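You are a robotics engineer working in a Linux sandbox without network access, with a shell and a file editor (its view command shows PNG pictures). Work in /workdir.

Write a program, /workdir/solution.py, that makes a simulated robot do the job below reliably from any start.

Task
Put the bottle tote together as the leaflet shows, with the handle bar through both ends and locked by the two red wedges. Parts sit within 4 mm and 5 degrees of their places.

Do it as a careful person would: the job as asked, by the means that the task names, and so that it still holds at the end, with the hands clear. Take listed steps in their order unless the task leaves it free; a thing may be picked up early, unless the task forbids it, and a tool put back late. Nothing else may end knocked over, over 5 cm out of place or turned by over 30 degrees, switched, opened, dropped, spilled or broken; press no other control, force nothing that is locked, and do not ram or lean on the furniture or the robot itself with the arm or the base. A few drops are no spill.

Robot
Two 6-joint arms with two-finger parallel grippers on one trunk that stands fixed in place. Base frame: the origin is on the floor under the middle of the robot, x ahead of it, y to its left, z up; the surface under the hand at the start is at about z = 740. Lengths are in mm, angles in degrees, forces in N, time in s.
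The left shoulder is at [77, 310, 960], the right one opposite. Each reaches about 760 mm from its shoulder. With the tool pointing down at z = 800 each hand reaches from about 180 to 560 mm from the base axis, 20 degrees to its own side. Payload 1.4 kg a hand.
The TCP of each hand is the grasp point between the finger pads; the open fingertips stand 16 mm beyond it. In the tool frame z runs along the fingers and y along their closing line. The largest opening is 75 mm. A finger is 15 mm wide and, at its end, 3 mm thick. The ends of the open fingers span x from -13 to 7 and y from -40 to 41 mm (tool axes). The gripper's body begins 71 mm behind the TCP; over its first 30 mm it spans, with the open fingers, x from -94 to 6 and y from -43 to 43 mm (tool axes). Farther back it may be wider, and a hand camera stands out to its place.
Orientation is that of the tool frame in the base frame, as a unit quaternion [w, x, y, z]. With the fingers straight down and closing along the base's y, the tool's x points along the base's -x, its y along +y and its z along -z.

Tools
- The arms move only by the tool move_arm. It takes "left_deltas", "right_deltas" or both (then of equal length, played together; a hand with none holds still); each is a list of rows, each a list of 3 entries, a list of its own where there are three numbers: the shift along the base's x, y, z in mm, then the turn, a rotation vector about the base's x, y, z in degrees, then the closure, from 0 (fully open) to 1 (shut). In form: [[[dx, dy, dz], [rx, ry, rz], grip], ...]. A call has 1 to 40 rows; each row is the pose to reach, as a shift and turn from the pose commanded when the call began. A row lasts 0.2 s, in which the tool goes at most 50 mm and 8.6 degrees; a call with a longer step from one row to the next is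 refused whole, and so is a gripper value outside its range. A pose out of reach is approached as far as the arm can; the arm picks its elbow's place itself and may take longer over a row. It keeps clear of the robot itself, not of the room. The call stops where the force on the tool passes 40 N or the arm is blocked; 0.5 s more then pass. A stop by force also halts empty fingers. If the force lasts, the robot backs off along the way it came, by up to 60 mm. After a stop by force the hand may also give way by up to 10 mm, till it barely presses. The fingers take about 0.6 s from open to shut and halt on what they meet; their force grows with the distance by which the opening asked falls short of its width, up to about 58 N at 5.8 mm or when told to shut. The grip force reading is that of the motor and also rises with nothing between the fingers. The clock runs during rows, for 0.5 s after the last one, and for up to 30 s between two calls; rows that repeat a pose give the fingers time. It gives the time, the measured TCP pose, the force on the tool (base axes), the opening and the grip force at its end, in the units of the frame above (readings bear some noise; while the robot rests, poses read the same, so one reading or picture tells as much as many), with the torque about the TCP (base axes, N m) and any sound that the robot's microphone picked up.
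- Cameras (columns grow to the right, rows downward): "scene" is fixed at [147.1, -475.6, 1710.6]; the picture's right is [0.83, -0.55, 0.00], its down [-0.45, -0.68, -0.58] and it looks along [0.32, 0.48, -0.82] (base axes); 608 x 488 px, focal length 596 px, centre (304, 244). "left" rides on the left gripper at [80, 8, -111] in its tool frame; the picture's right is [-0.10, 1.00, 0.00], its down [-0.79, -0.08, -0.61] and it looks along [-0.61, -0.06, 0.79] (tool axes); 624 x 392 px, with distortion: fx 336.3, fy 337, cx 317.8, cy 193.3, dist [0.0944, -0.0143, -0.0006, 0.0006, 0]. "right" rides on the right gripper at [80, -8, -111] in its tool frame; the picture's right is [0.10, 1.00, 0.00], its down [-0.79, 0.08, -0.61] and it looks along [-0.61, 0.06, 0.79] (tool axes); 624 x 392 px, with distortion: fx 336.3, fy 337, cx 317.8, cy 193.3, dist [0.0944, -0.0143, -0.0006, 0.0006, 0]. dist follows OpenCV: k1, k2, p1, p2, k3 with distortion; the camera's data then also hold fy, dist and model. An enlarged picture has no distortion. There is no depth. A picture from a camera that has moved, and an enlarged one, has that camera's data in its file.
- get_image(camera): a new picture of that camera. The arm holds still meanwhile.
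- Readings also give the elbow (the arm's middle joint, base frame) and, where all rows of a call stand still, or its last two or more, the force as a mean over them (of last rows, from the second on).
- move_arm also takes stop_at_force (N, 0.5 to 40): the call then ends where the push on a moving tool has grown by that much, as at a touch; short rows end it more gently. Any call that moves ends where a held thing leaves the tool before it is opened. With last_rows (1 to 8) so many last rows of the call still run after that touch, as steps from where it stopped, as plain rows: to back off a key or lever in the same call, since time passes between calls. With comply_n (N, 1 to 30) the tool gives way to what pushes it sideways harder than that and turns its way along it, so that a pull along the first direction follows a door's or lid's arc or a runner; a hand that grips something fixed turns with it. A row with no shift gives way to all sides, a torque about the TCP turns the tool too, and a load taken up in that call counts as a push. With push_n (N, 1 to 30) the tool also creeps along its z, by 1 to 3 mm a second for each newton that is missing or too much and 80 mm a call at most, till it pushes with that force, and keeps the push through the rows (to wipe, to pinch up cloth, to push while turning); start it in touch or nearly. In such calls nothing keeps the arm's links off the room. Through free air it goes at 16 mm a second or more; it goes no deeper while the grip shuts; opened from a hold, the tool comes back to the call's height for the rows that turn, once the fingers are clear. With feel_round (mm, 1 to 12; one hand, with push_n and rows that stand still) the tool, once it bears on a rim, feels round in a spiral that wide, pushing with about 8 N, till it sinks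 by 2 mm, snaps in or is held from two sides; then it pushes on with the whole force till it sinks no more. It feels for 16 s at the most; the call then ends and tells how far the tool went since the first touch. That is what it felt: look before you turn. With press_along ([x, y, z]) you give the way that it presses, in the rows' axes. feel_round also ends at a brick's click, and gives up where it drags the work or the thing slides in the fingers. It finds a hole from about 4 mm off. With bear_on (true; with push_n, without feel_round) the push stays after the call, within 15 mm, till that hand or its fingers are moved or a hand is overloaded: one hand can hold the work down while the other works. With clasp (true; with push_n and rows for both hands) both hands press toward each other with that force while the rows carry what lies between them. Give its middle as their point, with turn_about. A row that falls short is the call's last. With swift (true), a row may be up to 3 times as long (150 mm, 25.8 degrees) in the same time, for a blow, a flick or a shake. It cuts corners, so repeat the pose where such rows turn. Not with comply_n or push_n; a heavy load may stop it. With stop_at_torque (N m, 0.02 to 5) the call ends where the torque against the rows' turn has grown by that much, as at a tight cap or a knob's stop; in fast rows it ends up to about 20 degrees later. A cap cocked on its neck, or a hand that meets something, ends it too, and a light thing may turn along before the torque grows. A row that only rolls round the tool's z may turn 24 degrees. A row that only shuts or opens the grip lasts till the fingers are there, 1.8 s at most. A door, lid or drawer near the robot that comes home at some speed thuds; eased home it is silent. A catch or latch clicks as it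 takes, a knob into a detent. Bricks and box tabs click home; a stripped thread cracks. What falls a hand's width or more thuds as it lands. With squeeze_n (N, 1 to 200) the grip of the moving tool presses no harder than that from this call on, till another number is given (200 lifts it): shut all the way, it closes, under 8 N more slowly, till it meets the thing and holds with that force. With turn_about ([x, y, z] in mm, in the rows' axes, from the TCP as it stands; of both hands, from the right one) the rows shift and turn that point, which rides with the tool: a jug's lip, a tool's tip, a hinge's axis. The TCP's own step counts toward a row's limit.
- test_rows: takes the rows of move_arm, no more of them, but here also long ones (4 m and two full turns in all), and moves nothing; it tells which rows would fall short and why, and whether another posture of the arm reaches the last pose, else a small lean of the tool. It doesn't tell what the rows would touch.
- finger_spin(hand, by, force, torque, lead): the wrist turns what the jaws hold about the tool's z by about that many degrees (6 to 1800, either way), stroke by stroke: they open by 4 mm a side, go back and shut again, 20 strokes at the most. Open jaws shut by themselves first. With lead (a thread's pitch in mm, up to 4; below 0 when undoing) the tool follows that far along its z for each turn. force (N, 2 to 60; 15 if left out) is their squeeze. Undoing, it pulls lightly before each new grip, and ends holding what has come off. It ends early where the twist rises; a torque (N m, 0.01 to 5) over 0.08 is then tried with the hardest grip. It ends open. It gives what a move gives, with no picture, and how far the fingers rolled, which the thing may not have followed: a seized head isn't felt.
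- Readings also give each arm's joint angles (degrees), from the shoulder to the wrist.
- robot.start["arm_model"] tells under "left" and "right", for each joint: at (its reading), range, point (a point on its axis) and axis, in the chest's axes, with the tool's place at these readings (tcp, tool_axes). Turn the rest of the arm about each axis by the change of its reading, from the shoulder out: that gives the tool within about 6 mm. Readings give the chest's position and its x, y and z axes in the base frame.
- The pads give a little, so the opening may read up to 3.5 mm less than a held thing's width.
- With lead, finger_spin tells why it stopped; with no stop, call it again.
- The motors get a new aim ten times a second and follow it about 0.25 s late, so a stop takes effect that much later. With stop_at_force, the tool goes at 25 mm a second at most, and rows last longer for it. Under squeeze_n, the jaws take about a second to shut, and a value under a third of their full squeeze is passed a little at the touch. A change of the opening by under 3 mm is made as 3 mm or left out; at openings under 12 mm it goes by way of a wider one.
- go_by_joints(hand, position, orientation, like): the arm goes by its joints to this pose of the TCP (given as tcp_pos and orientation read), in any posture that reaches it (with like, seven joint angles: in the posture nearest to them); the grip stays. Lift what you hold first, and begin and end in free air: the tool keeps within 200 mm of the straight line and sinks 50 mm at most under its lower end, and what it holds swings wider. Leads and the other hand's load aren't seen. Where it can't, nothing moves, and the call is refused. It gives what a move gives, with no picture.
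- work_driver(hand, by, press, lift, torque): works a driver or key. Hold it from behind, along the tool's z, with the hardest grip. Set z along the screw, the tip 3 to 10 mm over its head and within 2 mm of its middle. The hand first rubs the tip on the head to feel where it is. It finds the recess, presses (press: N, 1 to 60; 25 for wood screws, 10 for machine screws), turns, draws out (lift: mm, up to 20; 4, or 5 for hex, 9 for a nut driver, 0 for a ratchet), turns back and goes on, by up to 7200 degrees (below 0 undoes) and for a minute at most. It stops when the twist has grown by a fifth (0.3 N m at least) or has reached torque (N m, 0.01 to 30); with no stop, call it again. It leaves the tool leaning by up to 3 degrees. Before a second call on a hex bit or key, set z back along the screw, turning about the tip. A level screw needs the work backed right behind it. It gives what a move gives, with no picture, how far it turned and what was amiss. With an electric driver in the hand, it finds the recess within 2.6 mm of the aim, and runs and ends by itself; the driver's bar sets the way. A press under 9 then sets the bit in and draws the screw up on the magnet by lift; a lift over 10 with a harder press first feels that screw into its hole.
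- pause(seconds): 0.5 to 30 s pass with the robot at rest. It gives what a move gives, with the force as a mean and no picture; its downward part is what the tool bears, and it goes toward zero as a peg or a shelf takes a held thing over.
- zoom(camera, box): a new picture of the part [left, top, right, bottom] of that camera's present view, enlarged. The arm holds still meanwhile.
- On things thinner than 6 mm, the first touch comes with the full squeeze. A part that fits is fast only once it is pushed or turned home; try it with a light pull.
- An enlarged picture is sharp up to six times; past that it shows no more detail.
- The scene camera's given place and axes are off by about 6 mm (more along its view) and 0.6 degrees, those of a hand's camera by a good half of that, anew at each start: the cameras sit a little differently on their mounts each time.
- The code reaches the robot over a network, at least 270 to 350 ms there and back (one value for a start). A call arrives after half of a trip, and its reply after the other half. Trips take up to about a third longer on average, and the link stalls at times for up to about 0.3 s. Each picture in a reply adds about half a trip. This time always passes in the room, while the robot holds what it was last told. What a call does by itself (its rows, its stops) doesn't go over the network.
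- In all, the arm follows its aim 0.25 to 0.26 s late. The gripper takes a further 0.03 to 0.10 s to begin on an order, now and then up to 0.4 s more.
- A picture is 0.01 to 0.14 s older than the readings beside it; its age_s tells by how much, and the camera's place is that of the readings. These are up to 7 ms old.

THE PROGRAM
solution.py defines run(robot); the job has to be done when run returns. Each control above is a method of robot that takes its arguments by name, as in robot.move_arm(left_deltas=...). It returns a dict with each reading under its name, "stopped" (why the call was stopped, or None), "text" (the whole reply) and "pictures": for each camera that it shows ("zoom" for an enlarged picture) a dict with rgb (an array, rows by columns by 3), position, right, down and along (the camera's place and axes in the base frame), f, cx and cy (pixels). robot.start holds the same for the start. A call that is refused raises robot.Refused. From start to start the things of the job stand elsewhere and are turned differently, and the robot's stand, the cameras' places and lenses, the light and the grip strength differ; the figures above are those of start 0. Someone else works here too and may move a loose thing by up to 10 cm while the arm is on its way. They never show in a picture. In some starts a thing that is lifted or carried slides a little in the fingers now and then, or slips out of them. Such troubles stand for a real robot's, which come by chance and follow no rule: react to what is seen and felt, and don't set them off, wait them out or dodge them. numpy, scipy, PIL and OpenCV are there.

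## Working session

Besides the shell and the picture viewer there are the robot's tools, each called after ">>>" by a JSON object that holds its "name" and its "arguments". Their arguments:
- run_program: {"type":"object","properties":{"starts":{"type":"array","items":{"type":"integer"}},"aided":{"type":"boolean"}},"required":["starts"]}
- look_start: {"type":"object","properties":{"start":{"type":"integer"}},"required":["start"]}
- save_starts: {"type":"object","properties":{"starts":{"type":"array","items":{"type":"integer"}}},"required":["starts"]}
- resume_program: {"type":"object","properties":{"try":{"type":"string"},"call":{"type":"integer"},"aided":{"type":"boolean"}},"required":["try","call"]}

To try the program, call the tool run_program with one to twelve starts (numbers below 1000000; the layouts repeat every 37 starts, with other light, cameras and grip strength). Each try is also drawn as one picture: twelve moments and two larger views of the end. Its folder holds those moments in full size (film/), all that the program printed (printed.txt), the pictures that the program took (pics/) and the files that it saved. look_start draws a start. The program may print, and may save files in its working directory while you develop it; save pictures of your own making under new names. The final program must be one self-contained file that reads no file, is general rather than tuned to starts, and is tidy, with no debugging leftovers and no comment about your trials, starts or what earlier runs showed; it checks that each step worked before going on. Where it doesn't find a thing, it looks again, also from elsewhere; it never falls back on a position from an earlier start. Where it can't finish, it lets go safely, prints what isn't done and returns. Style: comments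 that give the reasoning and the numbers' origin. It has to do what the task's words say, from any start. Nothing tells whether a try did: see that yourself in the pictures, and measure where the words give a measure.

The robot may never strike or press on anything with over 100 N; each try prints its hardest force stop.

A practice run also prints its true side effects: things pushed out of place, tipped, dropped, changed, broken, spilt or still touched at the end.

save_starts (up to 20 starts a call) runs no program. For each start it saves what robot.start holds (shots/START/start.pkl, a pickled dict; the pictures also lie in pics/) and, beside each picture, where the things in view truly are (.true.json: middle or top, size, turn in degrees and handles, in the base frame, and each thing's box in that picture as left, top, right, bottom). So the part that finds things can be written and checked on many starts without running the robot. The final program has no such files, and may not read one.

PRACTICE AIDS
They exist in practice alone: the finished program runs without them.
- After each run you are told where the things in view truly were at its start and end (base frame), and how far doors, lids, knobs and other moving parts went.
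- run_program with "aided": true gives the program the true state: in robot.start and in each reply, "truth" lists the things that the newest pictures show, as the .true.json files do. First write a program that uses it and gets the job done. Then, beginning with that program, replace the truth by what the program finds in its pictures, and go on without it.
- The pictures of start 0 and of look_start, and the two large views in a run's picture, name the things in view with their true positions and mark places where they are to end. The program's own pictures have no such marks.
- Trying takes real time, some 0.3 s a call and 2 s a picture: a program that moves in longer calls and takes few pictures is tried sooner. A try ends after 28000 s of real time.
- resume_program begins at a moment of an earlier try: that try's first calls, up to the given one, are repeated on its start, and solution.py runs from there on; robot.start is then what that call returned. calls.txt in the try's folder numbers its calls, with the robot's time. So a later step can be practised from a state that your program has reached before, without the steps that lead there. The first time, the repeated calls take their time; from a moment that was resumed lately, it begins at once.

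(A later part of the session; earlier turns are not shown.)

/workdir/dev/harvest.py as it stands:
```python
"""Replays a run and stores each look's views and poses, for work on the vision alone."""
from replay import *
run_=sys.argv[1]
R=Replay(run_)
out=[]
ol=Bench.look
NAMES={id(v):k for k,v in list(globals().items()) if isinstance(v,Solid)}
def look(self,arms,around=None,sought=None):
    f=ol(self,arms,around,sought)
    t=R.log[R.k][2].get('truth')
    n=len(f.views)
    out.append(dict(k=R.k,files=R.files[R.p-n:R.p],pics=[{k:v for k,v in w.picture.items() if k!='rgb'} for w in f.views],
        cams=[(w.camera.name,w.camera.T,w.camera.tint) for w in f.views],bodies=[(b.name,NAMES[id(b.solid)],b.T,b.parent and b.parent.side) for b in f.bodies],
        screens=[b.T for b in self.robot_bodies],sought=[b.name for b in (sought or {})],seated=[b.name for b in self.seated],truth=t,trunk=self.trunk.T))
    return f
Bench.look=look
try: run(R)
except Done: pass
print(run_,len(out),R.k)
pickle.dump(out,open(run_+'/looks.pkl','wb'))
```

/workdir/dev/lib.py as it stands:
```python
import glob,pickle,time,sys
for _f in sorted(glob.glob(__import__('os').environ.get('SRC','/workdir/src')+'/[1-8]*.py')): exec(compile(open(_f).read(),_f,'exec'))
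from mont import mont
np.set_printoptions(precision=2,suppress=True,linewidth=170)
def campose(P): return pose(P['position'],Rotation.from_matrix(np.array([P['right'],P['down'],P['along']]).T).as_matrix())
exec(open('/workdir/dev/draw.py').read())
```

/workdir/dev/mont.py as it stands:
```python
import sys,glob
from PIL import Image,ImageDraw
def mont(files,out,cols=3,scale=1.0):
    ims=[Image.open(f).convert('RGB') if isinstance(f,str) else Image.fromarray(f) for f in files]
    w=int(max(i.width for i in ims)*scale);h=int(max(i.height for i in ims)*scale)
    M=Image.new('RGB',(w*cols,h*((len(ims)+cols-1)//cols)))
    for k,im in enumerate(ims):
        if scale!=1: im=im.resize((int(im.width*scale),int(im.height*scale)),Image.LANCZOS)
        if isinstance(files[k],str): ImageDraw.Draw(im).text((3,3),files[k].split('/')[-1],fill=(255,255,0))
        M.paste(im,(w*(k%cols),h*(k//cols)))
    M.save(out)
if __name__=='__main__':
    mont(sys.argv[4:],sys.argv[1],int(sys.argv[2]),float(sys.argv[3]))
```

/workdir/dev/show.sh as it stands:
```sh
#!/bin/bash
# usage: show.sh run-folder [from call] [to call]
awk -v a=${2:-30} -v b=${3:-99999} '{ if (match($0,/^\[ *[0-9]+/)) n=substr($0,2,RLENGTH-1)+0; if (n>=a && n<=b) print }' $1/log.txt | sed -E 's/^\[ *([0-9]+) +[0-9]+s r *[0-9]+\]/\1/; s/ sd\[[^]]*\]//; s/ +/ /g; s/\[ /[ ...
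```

```bash
cd /workdir && cat /tmp/harvest.log; dev/show.sh runs/017_start13 195 240 | cut -c1-200; dev/show.sh runs/017_start13 375 424 | cut -c1-200 | uniq
```

```text
195 look l:263/0.88 r:133/0.96 s:132/0.88 | short divider 124/0.94 c0.86 [0.1 -1.6 51.7] yaw -0.0 up [0.1 -0. ] ERR [0.1 0.4 -0.3] yaw -0.0 truetilt 0
195 rail TAKE left rail 1 cost 4.0 act 0.0 at [25. 0. 44.] z [0.64, 0.0, -0.77] x [-0.8 0. -0.6] open 32 back 45.0
199 look l:37/0.26 s:187/0.76 | rail 1 48/0.64 c0.92 [-80.1 -281.5 21.4] yaw -90.4 up [-0.2 0.5] ERR [-0.1 33.5 1.4] yaw -0.4 truetilt 0
204 gripped 9.4 of 10.0 lag [-0. -0.2 0.4 -0.3 -0. 0. ]
205 rail PUT left rail 1 cost 4.4 act 1.0 at [25. 0. 44.] z [0.64, -0.0, -0.77] x [-0.8 -0. -0.6] open 26 back 60.0
207 watcher [-229.3 -249.4 175.6]
211 look l:62/0.46 r:283/0.78 s:197/0.87 | rail 1 68/0.58 c0.90 [63.5 4.7 133.6] yaw -89.5 up [-1.7 -2.6] ERR [0.5 40.7 -0.4] yaw 0.5 truetilt 2
211 left 60.8 astray 6.3 mates [0.4 -94. 103.6] [-0.1 -0.1] [-0. 94.9 103.5] [-0.1 0.1]
212 advance [45] -> left 43.8 astray 0.7
215 look l:65/0.48 r:172/0.82 s:204/0.91 | rail 1 63/0.62 c0.89 [69.4 0.2 121.8] yaw -90.2 up [-2.9 0.2] ERR [1.4 40.2 -2.2] yaw 0.8 truetilt 3
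215 left 44.1 astray 1.5 mates [0.4 -94.1 103.6] [-0.1 -0.1] [0. 94.9 103.5] [-0.1 0.1]
216 advance [43] -> left 41.7 astray 1.3
217 advance [42 34] -> left 32.3 astray 0.5
220 look l:67/0.50 r:162/0.82 s:178/0.87 | rail 1 49/0.56 c0.86 [68.6 1. 109.6] yaw -89.9 up [-2.5 -0.8] ERR [1.6 40. -2.4] yaw 0.1 truetilt 3
220 left 33.2 astray 0.9 mates [0.3 -94. 103.6] [-0.1 -0.1] [0.1 94.8 103.5] [-0.1 0.1]
221 advance [25] -> left 24.6 astray 0.4
224 look l:73/0.54 r:162/0.84 s:188/0.92 | rail 1 58/0.67 c0.81 [69. 1.1 102.6] yaw -89.8 up [-2.6 0.4] ERR [2. 41.1 -2.4] yaw 0.2 truetilt 3
224 left 25.3 astray 0.9 mates [0.1 -93.9 103.6] [-0.2 -0.1] [0.1 94.9 103.5] [-0.1 0.1]
225 advance [22 14] -> left 15.9 astray 0.7
228 look l:73/0.56 r:162/0.83 s:168/0.88 | rail 1 44/0.54 c0.80 [69.3 1.2 93.2] yaw -90.2 up [-2.9 -0.2] ERR [1.3 41.2 -3.8] yaw 0.8 truetilt 3
228 left 15.8 astray 1.1 mates [0. -94.3 103.6] [-0.1 -0.5] [0.2 95. 103.5] [-0.1 0.1]
229 advance [-3] -> left 16.4 astray 9.1
232 FOLLOWED near end [0.7 -107. 103.4] yaw -0.4 up [-0.1 -8.9] ERR [0.7 1. 0.4] yaw -0.4 truetilt 9
232 look l:111/0.93 r:165/0.83 s:178/0.87 | rail 1 34/0.45 c0.80 [69.3 -7.7 88.5] yaw -91.0 up [-3. 2.5] ERR [0.3 40.3 -6.5] yaw -0.0 truetilt 5
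232 left 15.5 astray 3.5 mates [0.5 -107.2 103.4] [0.1 -8.9] [0.1 94.8 103.5] [-0.1 0.1]
233 advance [18.5] -> left 16.0 astray 2.3
234 advance [-4] -> left 14.8 astray 3.9
237 FOLLOWED near end [0.7 -115.1 102.1] yaw -0.1 up [0.1 -13.8] ERR [-0.3 0.9 0.1] yaw -0.1 truetilt 14
237 look l:115/0.93 r:158/0.83 s:180/0.85 | rail 1 40/0.53 c0.82 [67.6 -7.8 88.9] yaw -89.8 up [-2.3 2.5] ERR [-0.4 40.2 -6.1] yaw 0.2 truetilt 4
237 left 16.0 astray 1.5 mates [0.7 -115.2 102.1] [0.1 -13.8] [0.1 94.7 103.5] [-0.1 0.1]
238 advance [19.] -> left 17.8 astray 1.2
239 advance [-5] -> left 16.4 astray 4.4
375 look r:17/0.68 l:130/1.00 | near end 93/0.97 c0.99 [0.8 -94.1 103.1] yaw 179.7 up [-0.1 0.3] ERR [-0.2 -0.1 -0.9] yaw -0.3 truetilt 0
375 rail TAKE right rail 2 cost 6.1 act 0.0 at [120. 0. 26.] z [-0.77, -0.0, -0.64] x [0.6 0. -0.8] open 32 back 60.0
378 distrust right 3.5
378 look r:28/0.21 | rail 2 6/0.86 c0.84 [-25.1 -280.4 19.9] yaw -90.1 up [0.6 -0.8] ERR [-0.1 -0.4 -0.1] yaw -0.1 truetilt 0
382 gripped 9.4 of 10.0 lag [-0. -0.2 0.1 -0. 0.1 -0. ]
383 rail PUT right rail 2 cost 5.4 act 0.0 at [120. -0. 26.] z [-0.77, 0.0, -0.64] x [0.6 0. -0.8] open 19 back 60.0
385 watcher [-301. 1.7 258.4]
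390 look r:167/0.92 l:314/0.75 s:209/0.93 | rail 2 122/0.94 c0.94 [65.2 -0.9 135.2] yaw -89.9 up [-0.7 1.5] ERR [0.2 -0.9 0.2] yaw 0.1 truetilt 1
390 left 60.2 astray 3.5 mates [1.1 -94.2 103.5] [-0. 0.] [0.5 94. 103.5] [-0.1 0.1]
391 advance [45] -> left 41.5 astray 2.0
395 look r:127/0.91 l:168/0.91 s:217/0.94 | rail 2 99/0.94 c0.92 [66.3 1. 118.6] yaw -89.9 up [0.7 0.4] ERR [0.3 -1. -0.4] yaw 0.1 truetilt 1
395 left 41.6 astray 2.9 mates [1. -94.5 103.5] [-0. 0.1] [0.5 93.9 103.5] [-0.1 0.1]
396 advance [43] -> left 42.2 astray 0.7
397 advance [42 34] -> left 35.2 astray 1.6
401 look r:120/0.92 l:172/0.92 s:229/0.97 | rail 2 102/0.97 c0.90 [70.5 -0.9 113.2] yaw -89.9 up [-0.2 0.1] ERR [0.5 0.1 0.2] yaw 0.1 truetilt 0
401 left 35.4 astray 1.9 mates [1. -94.4 103.4] [-0. 0.2] [0.4 93.9 103.5] [-0.1 0.1]
402 advance [25] -> left 24.2 astray 0.7
406 look r:91/0.89 l:171/0.91 s:233/0.98 | rail 2 105/0.96 c0.87 [69.6 -1.5 101.7] yaw -89.9 up [-0.1 0.1] ERR [0.6 -0.5 -0.3] yaw 0.1 truetilt 0
406 left 24.0 astray 1.3 mates [0.9 -94.4 103.5] [-0. 0.1] [0.4 93.9 103.5] [-0.1 0.1]
407 advance [22 14] -> left 14.5 astray 0.3
411 look r:78/0.86 l:161/0.89 s:226/0.97 | rail 2 87/0.91 c0.79 [68.8 -0.6 92.2] yaw -90.0 up [0.1 -0.1] ERR [0.8 -0.6 0.2] yaw -0.0 truetilt 1
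411 left 14.3 astray 0.4 mates [0.9 -94.6 103.4] [0.1 0.3] [0.4 94. 103.5] [-0.1 0.1]
412 advance [-3] -> left 1.3 astray 1.1
416 look r:85/0.84 l:145/0.88 s:228/0.97 | rail 2 88/0.93 c0.73 [69.2 0.2 78.7] yaw -90.0 up [-0.1 -0.1] ERR [0.2 0.2 -0.3] yaw -0.0 truetilt 0
416 left 0.9 astray 0.9 mates [0.9 -94.6 103.4] [0.1 0.2] [0.4 93.9 103.5] [-0. 0.2]
423 look r:121/0.81 l:141/0.87 s:251/0.98 | rail 2 104/0.90 c0.71 [69. -0.1 77.9] yaw -89.6 up [-0.5 0. ] ERR [1. -0.1 -0.1] yaw 0.4 truetilt 0
423 PRINT there is no grasp that gets the rail to its place
423 PRINT the rail couldn't be put in
```

```bash
cd /workdir && python3 dev/summ.py runs/017_start17 runs/017_start18 runs/017_start4 runs/017_start10 runs/017_start6 runs/017_start9 | cut -c1-620; cat /tmp/harvest.log
```

```text
== runs/017_start17
   27 spot rail 1 True 13 [ -50. -345.2 20. ] yaw -89.9 up [0. 0.1] ERR [-0. -0.2 -0. ] yaw 0.1 truetilt 0
   27 end TAKE l c2.1 | 35 end PUT l c2.1 adv4 | 
   60 end TAKE l c2.0 | 70 end PUT l c1.9 adv5 | 
   91 long divider TAKE r c2.7 | 100 long divider PUT r c3.0 adv4 | 
   124 short divider TAKE l c1.9 | 134 short divider PUT l c2.0 adv5 {140:FOLLOWED far end [ 0.4 -95.7} | 
   167 rail TAKE r c3.5 | 176 rail PUT r c4.2 {183:PRINT the right arm can't reach there} | 183 rail PUT r c5.7 adv167 {185:distrust right 1.5; 190:distrust right 1.5; 445:PRINT the rail doesn't go in} | 445 rail PASS l c8.5 | 460 rail PUT l c8.0 adv176 {763:PRINT the rail doesn't go in} | 763 rail PASS r c5.2 {770:FOLLOWED far end [ 1.1 -94.3} | 779 rail PUT r c5.6 adv10 {796:distrust right 1.5; 797:distrust left 1.5} | 
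   816 end TAKE l c1.7 | 827 end PUT l c1.9 adv1 {838:FOLLOWED short divider [-0.4; 854:spot far end True 3 [ 0.4 -9} | 
   854 rail TAKE r c2.1 | 864 rail PUT r c2.2 adv7 {873:FOLLOWED long divider [ 1.5 ; 873:FOLLOWED rail 1 [71.2 3.5 77} | 
   897 handle bar TAKE r c7.0 | 901 END 1540s real 2419 | 
== runs/017_start18
   28 spot rail 1 True 13 [-111.1 -289.3 19.8] yaw -75.0 up [0.1 0.1] ERR [-7.1 26.7 -0.2] yaw 0.0 truetilt 0
   28 end TAKE l c1.8 | 37 end PUT l c1.8 adv4 | 
   67 end TAKE l c1.8 | 78 end PUT l c1.9 adv4 | 
   108 long divider TAKE r c5.1 | 118 long divider PASS l c3.8 | 134 long divider PUT l c3.4 adv4 | 
   164 short divider TAKE l c1.8 | 174 short divider PUT l c2.0 adv5 | 
   213 rail TAKE l c2.4 | 221 rail PUT l c9.7 adv89 {266:FOLLOWED near end [ 0.7 -96.; 275:FOLLOWED near end [ 1.2 -93.; 375:PRINT the rail doesn't go in; 375:PRINT there is no grasp that gets the rail to its place; 375:PRINT there is no grasp that gets the rail to its place; 375:PRINT there is no grasp that gets the rail to its place; 375:PRINT there is no grasp that gets the rail to its place...} | 376 END 758s real 1126 | 
== runs/017_start4
   28 spot rail 2 True 13 [ 91.4 -301.3 19.7] yaw 110.3 up [-0.5 -0.2] ERR [ 0.4 -0.3 -0.3] yaw 0.3 truetilt 0
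   28 end TAKE l c2.1 | 36 end PUT l c2.1 adv5 {46:distrust left 1.5} | 
   67 end TAKE l c2.0 | 76 end PUT l c1.9 adv4 | 
   101 long divider TAKE r c3.4 {111:!! stopped in row 4 (right hand): the held thing left the tool; the commanded pose is now ; 111:PRINT the part slipped out of the fingers; 115:spot long divider True 2 [ 3} | 
   115 long divider TAKE r c3.1 | 125 long divider PUT r c4.7 adv1 {136:PRINT the long divider can't be made out in the hand} | 136 long divider PUT r c5.0 adv1 {148:PRINT the long divider can't be made out in the hand} | 148 long divider PUT r c5.0 adv1 {158:PRINT the long divider can't be made out in the hand} | 158 long divider PUT r c5.3 adv1 {170:PRINT the long divider can't be made out in the hand} | 170 long divider PUT r c5.4 adv5 | 
   204 short divider TAKE l c1.9 | 213 short divider PUT l c2.0 adv5 | 
   252 rail TAKE r c1.9 | 261 rail PUT r c9.3 adv35 {340:spot rail 2 False 2 [71.7 0.; 342:spot rail 2 True 3 [69.4 0.9} | 
   342 rail TAKE r c2.3 | 351 rail PUT r c1.7 adv5 | 
   383 handle bar TAKE r c9.7 | 394 handle bar PUT r c6.8 adv18 {409:distrust left 1.5; 410:FOLLOWED far end [ 0.7 -92.2; 433:FOLLOWED far end [ 0.1 -92.6; 433:FOLLOWED near end [ 0.6 95.6; 437:distrust left 1.5; 438:FOLLOWED far end [ 0.1 -91.9; 438:FOLLOWED near end [ 0.6 96.9...} | 
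   472 wedge TAKE l c2.1 | 483 wedge PUT l c1.4 adv4 | 
   513 wedge TAKE l c1.7 | 523 wedge PUT l c1.8 adv4 | 555 END 1073s real 1446 | 
== runs/017_start10
   32 spot rail 2 True 13 [ 94.4 -273. 19.7] yaw 99.7 up [-0.4 -0. ] ERR [ 0.4 0. -0.3] yaw -0.3 truetilt 0
   32 end TAKE l c2.0 | 42 end PUT l c1.9 adv3 | 
   70 end TAKE l c2.1 | 81 end PUT l c2.0 adv3 | 
   110 long divider TAKE r c3.3 | 121 long divider PUT r c6.4 adv4 {131:FOLLOWED near end [ 0.7 -94.} | 
   149 short divider TAKE l c1.8 | 160 short divider PUT l c2.1 adv5 | 
   199 rail TAKE r c4.8 | 208 rail PUT r c5.9 adv7 {239:PRINT the rail can't be made out in the hand} | 239 rail PUT r c6.3 adv5 | 
   272 rail TAKE r c2.3 | 282 rail PUT r c1.9 adv6 {314:FOLLOWED rail 1 [70.2 0.5 77} | 
   314 handle bar TAKE r c7.8 | 324 handle bar PUT r c5.4 adv10 | 
   374 wedge TAKE l c1.9 | 384 wedge PUT l c1.5 adv4 | 
   411 wedge TAKE l c1.6 | 421 wedge PUT l c1.8 adv3 | 452 END 927s real 1225 | 
== runs/017_start6
   29 spot rail 2 True 13 [ 98.1 -263.1 19.9] yaw -75.9 up [-0.1 -0.1] ERR [ 0.1 -0.1 -0.1] yaw 0.1 truetilt 0
   29 end TAKE l c2.2 | 39 end PUT l c2.0 adv4 | 
   65 end TAKE l c2.2 | 76 end PUT l c2.0 adv4 {102:FOLLOWED far end [ -0.5 -96.} | 
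   102 long divider TAKE r c3.0 | 112 long divider PUT r c5.8 adv5 {151:spot long divider True 3 [ 0} | 
   151 short divider TAKE l c1.9 | 161 short divider PUT l c2.0 adv6 | 
   194 rail TAKE r c5.1 | 204 rail PUT r c6.9 adv7 {241:FOLLOWED far end [ 1.2 -94.6} | 
   241 rail TAKE r c3.0 | 251 rail PUT r c2.7 adv11 | 
   291 handle bar TAKE r c9.5 | 303 handle bar PUT r c9.0 adv14 {318:FOLLOWED far end [ 1. -92.7 ; 324:FOLLOWED far end [ 0.9 -94.6; 332:FOLLOWED far end [ 0.9 -92.3; 332:FOLLOWED near end [ 0.4 95.5; 336:FOLLOWED far end [ 0.7 -93.9; 336:FOLLOWED near end [ 0.4 94. ; 340:distrust left 1.5...} | 
   361 wedge TAKE l c2.1 | 372 wedge PUT l c1.4 {373:!! stopped in row 11 (left hand): the held thing left the tool; the commanded pose is now ; 373:PRINT the part slipped out of the fingers; 377:spot wedge 2 True 2 [ 62.7 2} | 
   377 wedge TAKE l c2.3 | 385 wedge PUT l c1.8 adv4 {411:PRINT there is no grasp that gets the wedge to its place; 411:PRINT there is no grasp that gets the wedge to its place; 411:PRINT there is no grasp that gets the wedge to its place; 411:PRINT there is no grasp that gets the wedge to its place; 411:PRINT there is no grasp that gets the wedge to its place; 411:PRINT there is no grasp that gets the wedge to its place; 411:PRINT there is no grasp that gets the wedge to its place...} | 413 END 892s real 1178 | 
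== runs/017_start9
   29 spot rail 2 True 13 [ 108.3 -317.3 19.7] yaw -76.1 up [-0.1 -0.1] ERR [ 0.3 -0.3 -0.3] yaw -0.1 truetilt 0
   29 end TAKE l c1.8 | 39 end PUT l c1.9 adv10 | 
   73 end TAKE l c1.8 | 84 end PUT l c1.8 adv3 | 
   113 long divider TAKE r c4.5 | 122 long divider PUT r c8.1 adv4 {163:spot long divider True 3 [ 1} | 
   163 short divider TAKE l c1.8 | 171 short divider PUT l c2.0 adv5 | 
   210 rail TAKE r c6.3 | 220 rail PUT r c10.0 adv7 | 
   251 rail TAKE r c4.4 | 260 rail PUT r c1.8 adv7 | 
   295 handle bar TAKE r c6.2 | 307 handle bar PASS l c1.0 {309:!! stopped in row 14 (right hand): the held thing left the tool; the commanded pose is now; 309:PRINT the part slipped out of the fingers; 316:spot bar True 3 [-212.7 240.; 316:PRINT there is no grasp that gets the handle bar to its place; 316:PRINT there is no grasp that gets the handle bar to its place; 316:PRINT there is no grasp that gets the handle bar to its place; 316:PRINT there is no grasp that gets the handle bar to its place...} | 317 END 758s real 1341 | 
```

```bash
cd /workdir && dev/show.sh runs/017_start17 167 215 | cut -c1-200 | sed 's/ mates.*//'; echo; dev/show.sh runs/017_start4 115 150 | cut -c1-200 | sed 's/ mates.*//'; dev/show.sh runs/017_start4 261 290 | cut -c1-200 | sed 's/ mates.*//'
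```

```text
167 look l:270/0.87 r:171/1.00 s:159/0.97 | short divider 122/0.96 c0.99 [-0.4 -0.9 52.4] yaw -0.0 up [0.4 -0.1] ERR [-0.4 0.1 0.4] yaw -0.0 truetilt 0
167 rail TAKE right rail 1 cost 3.5 act 0.0 at [15. 0. 37.] z [0.64, 0.0, -0.77] x [-0.8 0. -0.6] open 21 back 60.0
170 look r:128/0.85 | rail 1 30/1.00 c1.00 [-50.2 -344.9 19.9] yaw -89.8 up [-0. 0.3] ERR [-0.2 0.1 -0.1] yaw 0.2 truetilt 0
175 gripped 9.5 of 10.0 lag [-0. 0. -0.4 0.4 0.1 0.2]
176 rail PUT right rail 1 cost 4.2 act 0.0 at [15. -0. 37.] z [0.64, 0.0, -0.77] x [-0.8 -0. -0.6] open 26 back 45.0
179 watcher [-233.5 -5. 354.6]
183 look r:42/0.39 l:346/0.96 s:72/0.89 | rail 1 112/0.91 c0.90 [64.3 -5.5 130.3] yaw 90.9 up [-0.7 -2.1] ERR [2.3 -0.5 -0.7] yaw 0.9 truetilt 2
183 left 56.5 astray 5.1
183 PRINT the right arm can't reach there
183 rail PUT right rail 1 cost 5.7 act 3.0 at [20. -2. 43.] z [0.62, -0.0, -0.78] x [-0.8 0. -0.6] open 26 back 60.0
184 watcher [-234. -0.2 354.7]
185 distrust right 1.5
188 look r:47/0.44 l:322/0.87 s:96/0.91 | rail 1 95/0.90 c0.90 [63.3 -8. 131. ] yaw 90.3 up [-1.3 -1.6] ERR [1.3 -3. -1. ] yaw 0.3 truetilt 2
188 left 56.6 astray 7.7
189 advance [45] -> left 42.5 astray 1.1
190 distrust right 1.5
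192 look r:54/0.48 l:158/0.94 s:93/0.89 | rail 1 74/0.86 c0.77 [69.3 -2.1 122.5] yaw 90.4 up [-4.8 -0. ] ERR [-0.7 -5.1 1.5] yaw 0.4 truetilt 3
192 left 44.5 astray 2.0
193 advance [43] -> left 41.4 astray 0.8
194 advance [42 34] -> left 40.4 astray 1.7
195 advance [43] -> left 44.9 astray 0.5
196 advance [42 34] -> left 40.5 astray 2.0
197 advance [43] -> left 45.8 astray 1.3
198 advance [42 34] -> left 39.7 astray 0.2
199 advance [43] -> left 44.2 astray 0.5
202 look r:69/0.64 l:157/0.92 s:95/0.89 | rail 1 76/0.89 c0.80 [69.7 -1.1 122.2] yaw 89.9 up [-5.3 -0.1] ERR [0.7 -6.1 0.2] yaw -0.1 truetilt 4
202 left 44.5 astray 1.1
203 advance [42 34] -> left 39.9 astray 1.1
204 advance [43] -> left 43.9 astray 1.7
205 advance [42 34] -> left 40.1 astray 0.5
206 advance [43] -> left 44.2 astray 1.5
207 advance [42 34] -> left 39.7 astray 1.6
208 advance [43] -> left 44.8 astray 0.3
211 look r:70/0.63 l:163/0.95 s:94/0.91 | rail 1 76/0.90 c0.77 [69. -0.4 122.4] yaw 90.0 up [-5.3 -0.1] ERR [0. -7.4 0.4] yaw 0.0 truetilt 4
211 left 44.5 astray 0.4
212 advance [42 34] -> left 40.3 astray 2.7
213 advance [43] -> left 46.0 astray 0.5
214 advance [42 34] -> left 40.4 astray 2.5
215 advance [43] -> left 44.5 astray 0.8

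115 spot long divider True 2 [30.1 -281.3 44.9] yaw -90.0 up [-4.6 -0.6] ERR [1.1 0.7 6.9] yaw 0.0 truetilt 0
115 long divider TAKE right long divider cost 3.1 act 0.0 at [52. 0. 81.] z [0.0, 0.0, -1.0] x [1. -0. 0.] open 30 back 60.0
119 look r:412/0.89 s:129/0.88 | long divider 44/0.55 c0.99 [29.9 -282.9 43.3] yaw -90.8 up [-1.8 -0.4] ERR [0.9 -0.9 5.3] yaw -0.8 truetilt 0
124 gripped 7.1 of 8.0 lag [-0. 0.1 -0.3 0.2 -0. 0. ]
125 long divider PUT right long divider cost 4.7 act 0.5 at [52. 0. 81.] z [0.0, -0.0, -1.0] x [1. 0. 0.] open 24 back 45.0
127 watcher [-279. 233.9 216.9]
132 look r:260/0.59 l:271/0.72 s:175/0.74 | long divider 33/0.28 c0.90 [-105.3 -2.5 127.4] yaw -131.0 up [-7.2 2.3] ERR [1.7 2.5 9.4] yaw 0.0 truetilt 8
135 look r:157/0.63 l:156/0.67 s:178/0.75 | long divider 21/0.25 c0.89 [-105.5 -3.1 127.8] yaw -131.2 up [-6.8 3.8] ERR [1.5 1.9 9.8] yaw -0.2 truetilt 8
136 advance [84] -> left 82.4 astray 3.7
136 PRINT the long divider can't be made out in the hand
136 long divider PUT right long divider cost 5.0 act 0.5 at [52. 0. 81.] z [0.0, -0.0, -1.0] x [1. 0. 0.] open 24 back 30.0
139 watcher [-279.8 233.4 216.4]
144 look r:263/0.60 l:264/0.71 s:176/0.75 | long divider 33/0.28 c0.90 [-107.4 -3. 128.6] yaw -130.8 up [-7.1 2.4] ERR [1.6 2. 8.6] yaw 0.2 truetilt 8
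147 look r:152/0.62 l:157/0.68 s:174/0.74 | long divider 20/0.25 c0.88 [-108.1 -3.6 129. ] yaw -130.9 up [-6. 3.6] ERR [0.9 1.4 9. ] yaw 0.1 truetilt 8
148 advance [84] -> left 84.5 astray 0.6
148 PRINT the long divider can't be made out in the hand
148 long divider PUT right long divider cost 5.0 act 0.5 at [52. 0. 81.] z [0.0, -0.0, -1.0] x [1. 0. 0.] open 24 back 30.0
261 rail PUT right rail 2 cost 9.3 act 6.0 at [-15. -0. 42.] z [-0.64, -0.0, -0.77] x [0.8 0. -0.6] open 26 back 45.0
265 watcher [-105.9 145.5 418. ]
269 look r:48/0.44 l:348/0.86 s:207/0.95 | rail 2 89/0.95 c0.84 [65.8 -1.3 135.8] yaw -90.2 up [-8. 1.5] ERR [0.8 -1.3 -0.2] yaw -0.2 truetilt 8
269 left 60.7 astray 4.7
270 advance [45] -> left 44.8 astray 1.2
273 look r:59/0.55 l:179/0.90 s:186/0.93 | rail 2 89/0.98 c0.81 [68.5 0.8 122.3] yaw -89.7 up [-8. -0.2] ERR [0.5 -2.2 -0.7] yaw -0.7 truetilt 8
273 left 44.6 astray 2.2
274 advance [43] -> left 42.0 astray 1.0
275 advance [42 34] -> left 39.4 astray 1.0
276 advance [43] -> left 41.9 astray 2.1
277 advance [42 34] -> left 39.7 astray 0.7
278 advance [43] -> left 41.1 astray 2.3
279 advance [42 34] -> left 39.1 astray 0.4
280 advance [43] -> left 40.4 astray 1.7
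283 look r:60/0.57 l:177/0.90 s:184/0.93 | rail 2 89/0.96 c0.78 [68.6 -1.3 118.5] yaw -90.3 up [-8. 0.6] ERR [0.6 -2.3 -0.5] yaw -0.3 truetilt 8
283 left 41.4 astray 2.0
284 advance [43] -> left 43.2 astray 1.2
285 advance [42 34] -> left 38.9 astray 0.7
286 advance [43] -> left 42.3 astray 1.0
287 advance [42 34] -> left 39.0 astray 0.7
288 advance [43] -> left 40.5 astray 1.4
289 advance [42 34] -> left 39.6 astray 0.8
290 advance [43] -> left 40.8 astray 1.7
```

```bash
cd /workdir && cat /tmp/harvest.log; ls runs/017*/looks.pkl; ps aux | grep harvest | head; python3 dev/mont.py /tmp/m.jpg 1 0.8 runs/017_start17/L183.jpg runs/017_start17/L211.jpg
```

```text
agent     5213  0.0  0.1   5260  4200 ?        S    05:00   0:00 sh -c for s in 1 4 10 13 15 17 18 6 9 3 7 11; do python3 dev/harvest.py runs/017_start$s; done
agent     5374  0.0  0.0   4320  2676 ?        S    05:01   0:00 grep harvestls: cannot access 'runs/017*/looks.pkl': No such file or directory
```

View /tmp/m.jpg

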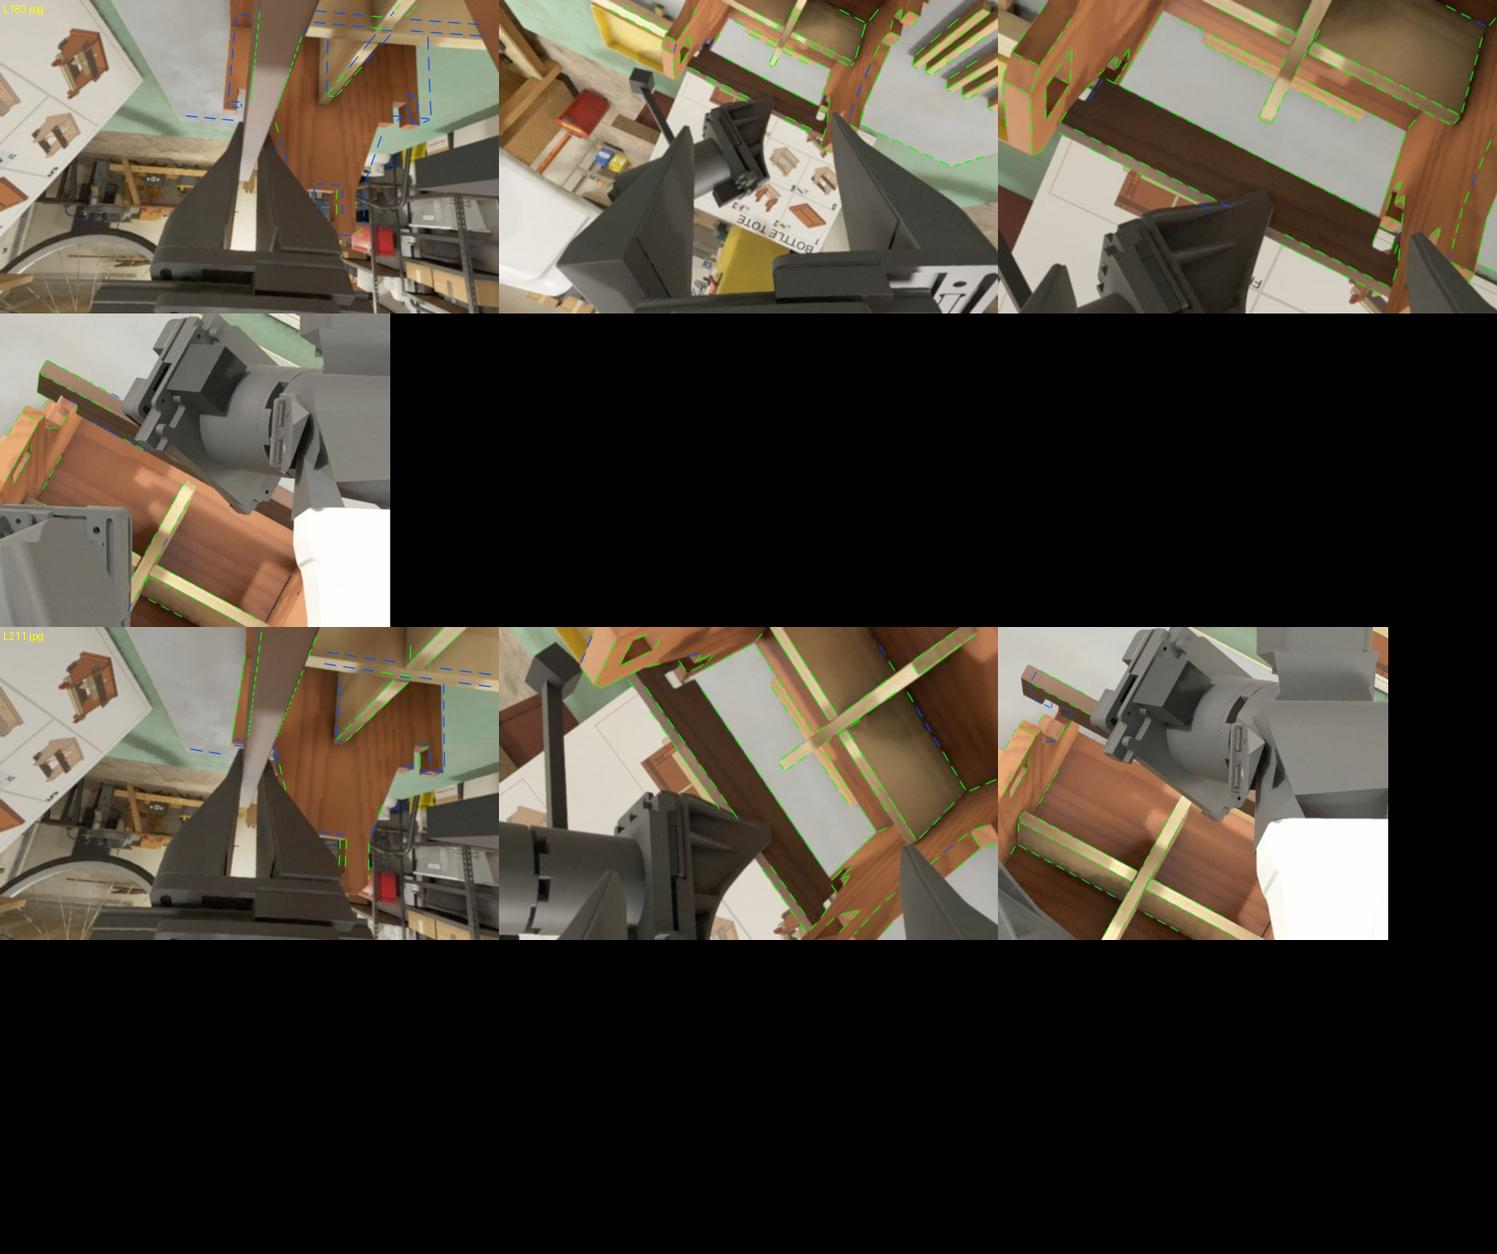

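```bash
cd /workdir && pkill -f "for s in 1 4" ; export SRC=/workdir/dev/src_017 OMP_NUM_THREADS=1 OPENBLAS_NUM_THREADS=1; (nohup sh -c 'while pgrep -f "harvest.py runs/017_start1$" >/dev/null; do sleep 2; done; for s in 18 6 9 3 7; do python3 dev/harvest.py runs/017_start$s; done' > /tmp/harvest2.log 2>&1 &); for s in 4 13 15 10 17 11; do python3 dev/harvest.py runs/017_start$s; done; cat /tmp/harvest*.log
```

```text
the part slipped out of the fingers
the long divider can't be made out in the hand
the long divider can't be made out in the hand
the long divider can't be made out in the hand
the long divider can't be made out in the hand
runs/017_start4 97 555
the near end isn't where it was
there is no grasp that gets the rail to its place
there is no grasp that gets the rail to its place
there is no grasp that gets the rail to its place
there is no grasp that gets the rail to its place
there is no grasp that gets the rail to its place
there is no grasp that gets the rail to its place
there is no grasp that gets the rail to its place
there is no grasp that gets the rail to its place
there is no grasp that gets the rail to its place
there is no grasp that gets the rail to its place
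there is no grasp that gets the rail to its place
there is no grasp that gets the rail to its place
there is no grasp that gets the rail to its place
there is no grasp that gets the rail to its place
the rail couldn't be put in
runs/017_start13 80 425
Still running in the background as job /tmp/bash_jobs.1000/e94fd4af18a4 (pid 5393).
```

```bash
cd /workdir && cat /tmp/harvest*.log | grep runs; tail -3 /tmp/bash_jobs.1000/e94fd4af18a4/stdout; ls runs/017*/looks.pkl; cat dev/errfit.py | head -60
```

```text
runs/017_start1 144 901
runs/017_start18 70 376
runs/017_start6 77 413
runs/017_start9 58 317
runs/017_start3 89 514
runs/017_start7 78 416
the rail doesn't go in
the rail doesn't go in
runs/017_start17 124 901
runs/017_start1/looks.pkl
runs/017_start10/looks.pkl
runs/017_start13/looks.pkl
runs/017_start15/looks.pkl
runs/017_start17/looks.pkl
runs/017_start18/looks.pkl
runs/017_start3/looks.pkl
runs/017_start4/looks.pkl
runs/017_start6/looks.pkl
runs/017_start7/looks.pkl
runs/017_start9/looks.pkl
from lib import *
from scipy.optimize import least_squares
GIVE=np.array([0.8,0.8,0.9,5.5,5.5,5.5])
def volume(s): return len(s.filling)/3000*np.prod(s.size)
def torque(P,pt,upto=6): return np.array([np.cross(pt-P[j][:3,3],Z)@(P[j][:3,:3]@JOINT_AXES[j]) if j<upto else 0 for j in range(6)])/1000
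def feats(o):
    P=chain(np.zeros(3),o['q'])
    own=torque(P,apply(P[-1],(-35,0,-110)))*8+torque(P,apply(P[3],(60,0,20)),4)*4+torque(P,apply(P[2],(150,0,50)),3)*10+torque(P,apply(P[1],(0,0,150)),2)*14
    load=np.zeros(6)
    if o['load']:
        s=STORED[o['load'][0]][0]; load=torque(P,apply(P[-1]@o['load'][1],s.filling.mean(0)))*volume(s)*0.6*9.81e-6
    return own,load
for f in sys.argv[1:]:
  for side in SHOULDERS:
    D=[o for o in pickle.load(open(f,'rb')) if o['side']==side and o['cnt']>=25 and o['share']>.55]
    F=[feats(o) for o in D]
    for model in ('const','load','own','own+sign'):
        def res(x,show=False):
            out=[];dev=[]
            for o,(own,load) in zip(D,F):
                q=o['q']+x[:6]
                if model!='const': q=q-x[15]*GIVE*load
                if 'own' in model: q=q-x[16:22]*own*np.array([1,.1,.1,1,1,1])
                if 'sign' in model: q=q-x[22:28]*np.tanh((own+load)/.1)
                T=o['stand']@chain(SHOULDERS[side]+x[6:9],q)[-1]
                C=T@moved(o['mount'],x[9:15]); s=step_between(C,o['cam'],apply(T,(0,0,-100))); dev.append(s)
                L=np.linalg.cholesky(inv(2*o['cover']+doubt(.7,.15))); out.append(L.T@s)
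            if show: return np.array(dev)
            return np.r_[np.concatenate(out),x[:15]/Arm.SPREAD[:15],x[15:]/2]
        r=least_squares(res,np.zeros(28),loss='soft_l1'); d=res(r.x,True)
        good=np.array([o['cnt']>60 for o in D])
        print(side,model,len(D),'cost %.0f'%r.cost,'rms',np.sqrt((d[good]**2).mean(0)),'\n    ',r.x[:6],r.x[15:][r.x[15:]!=0])
```

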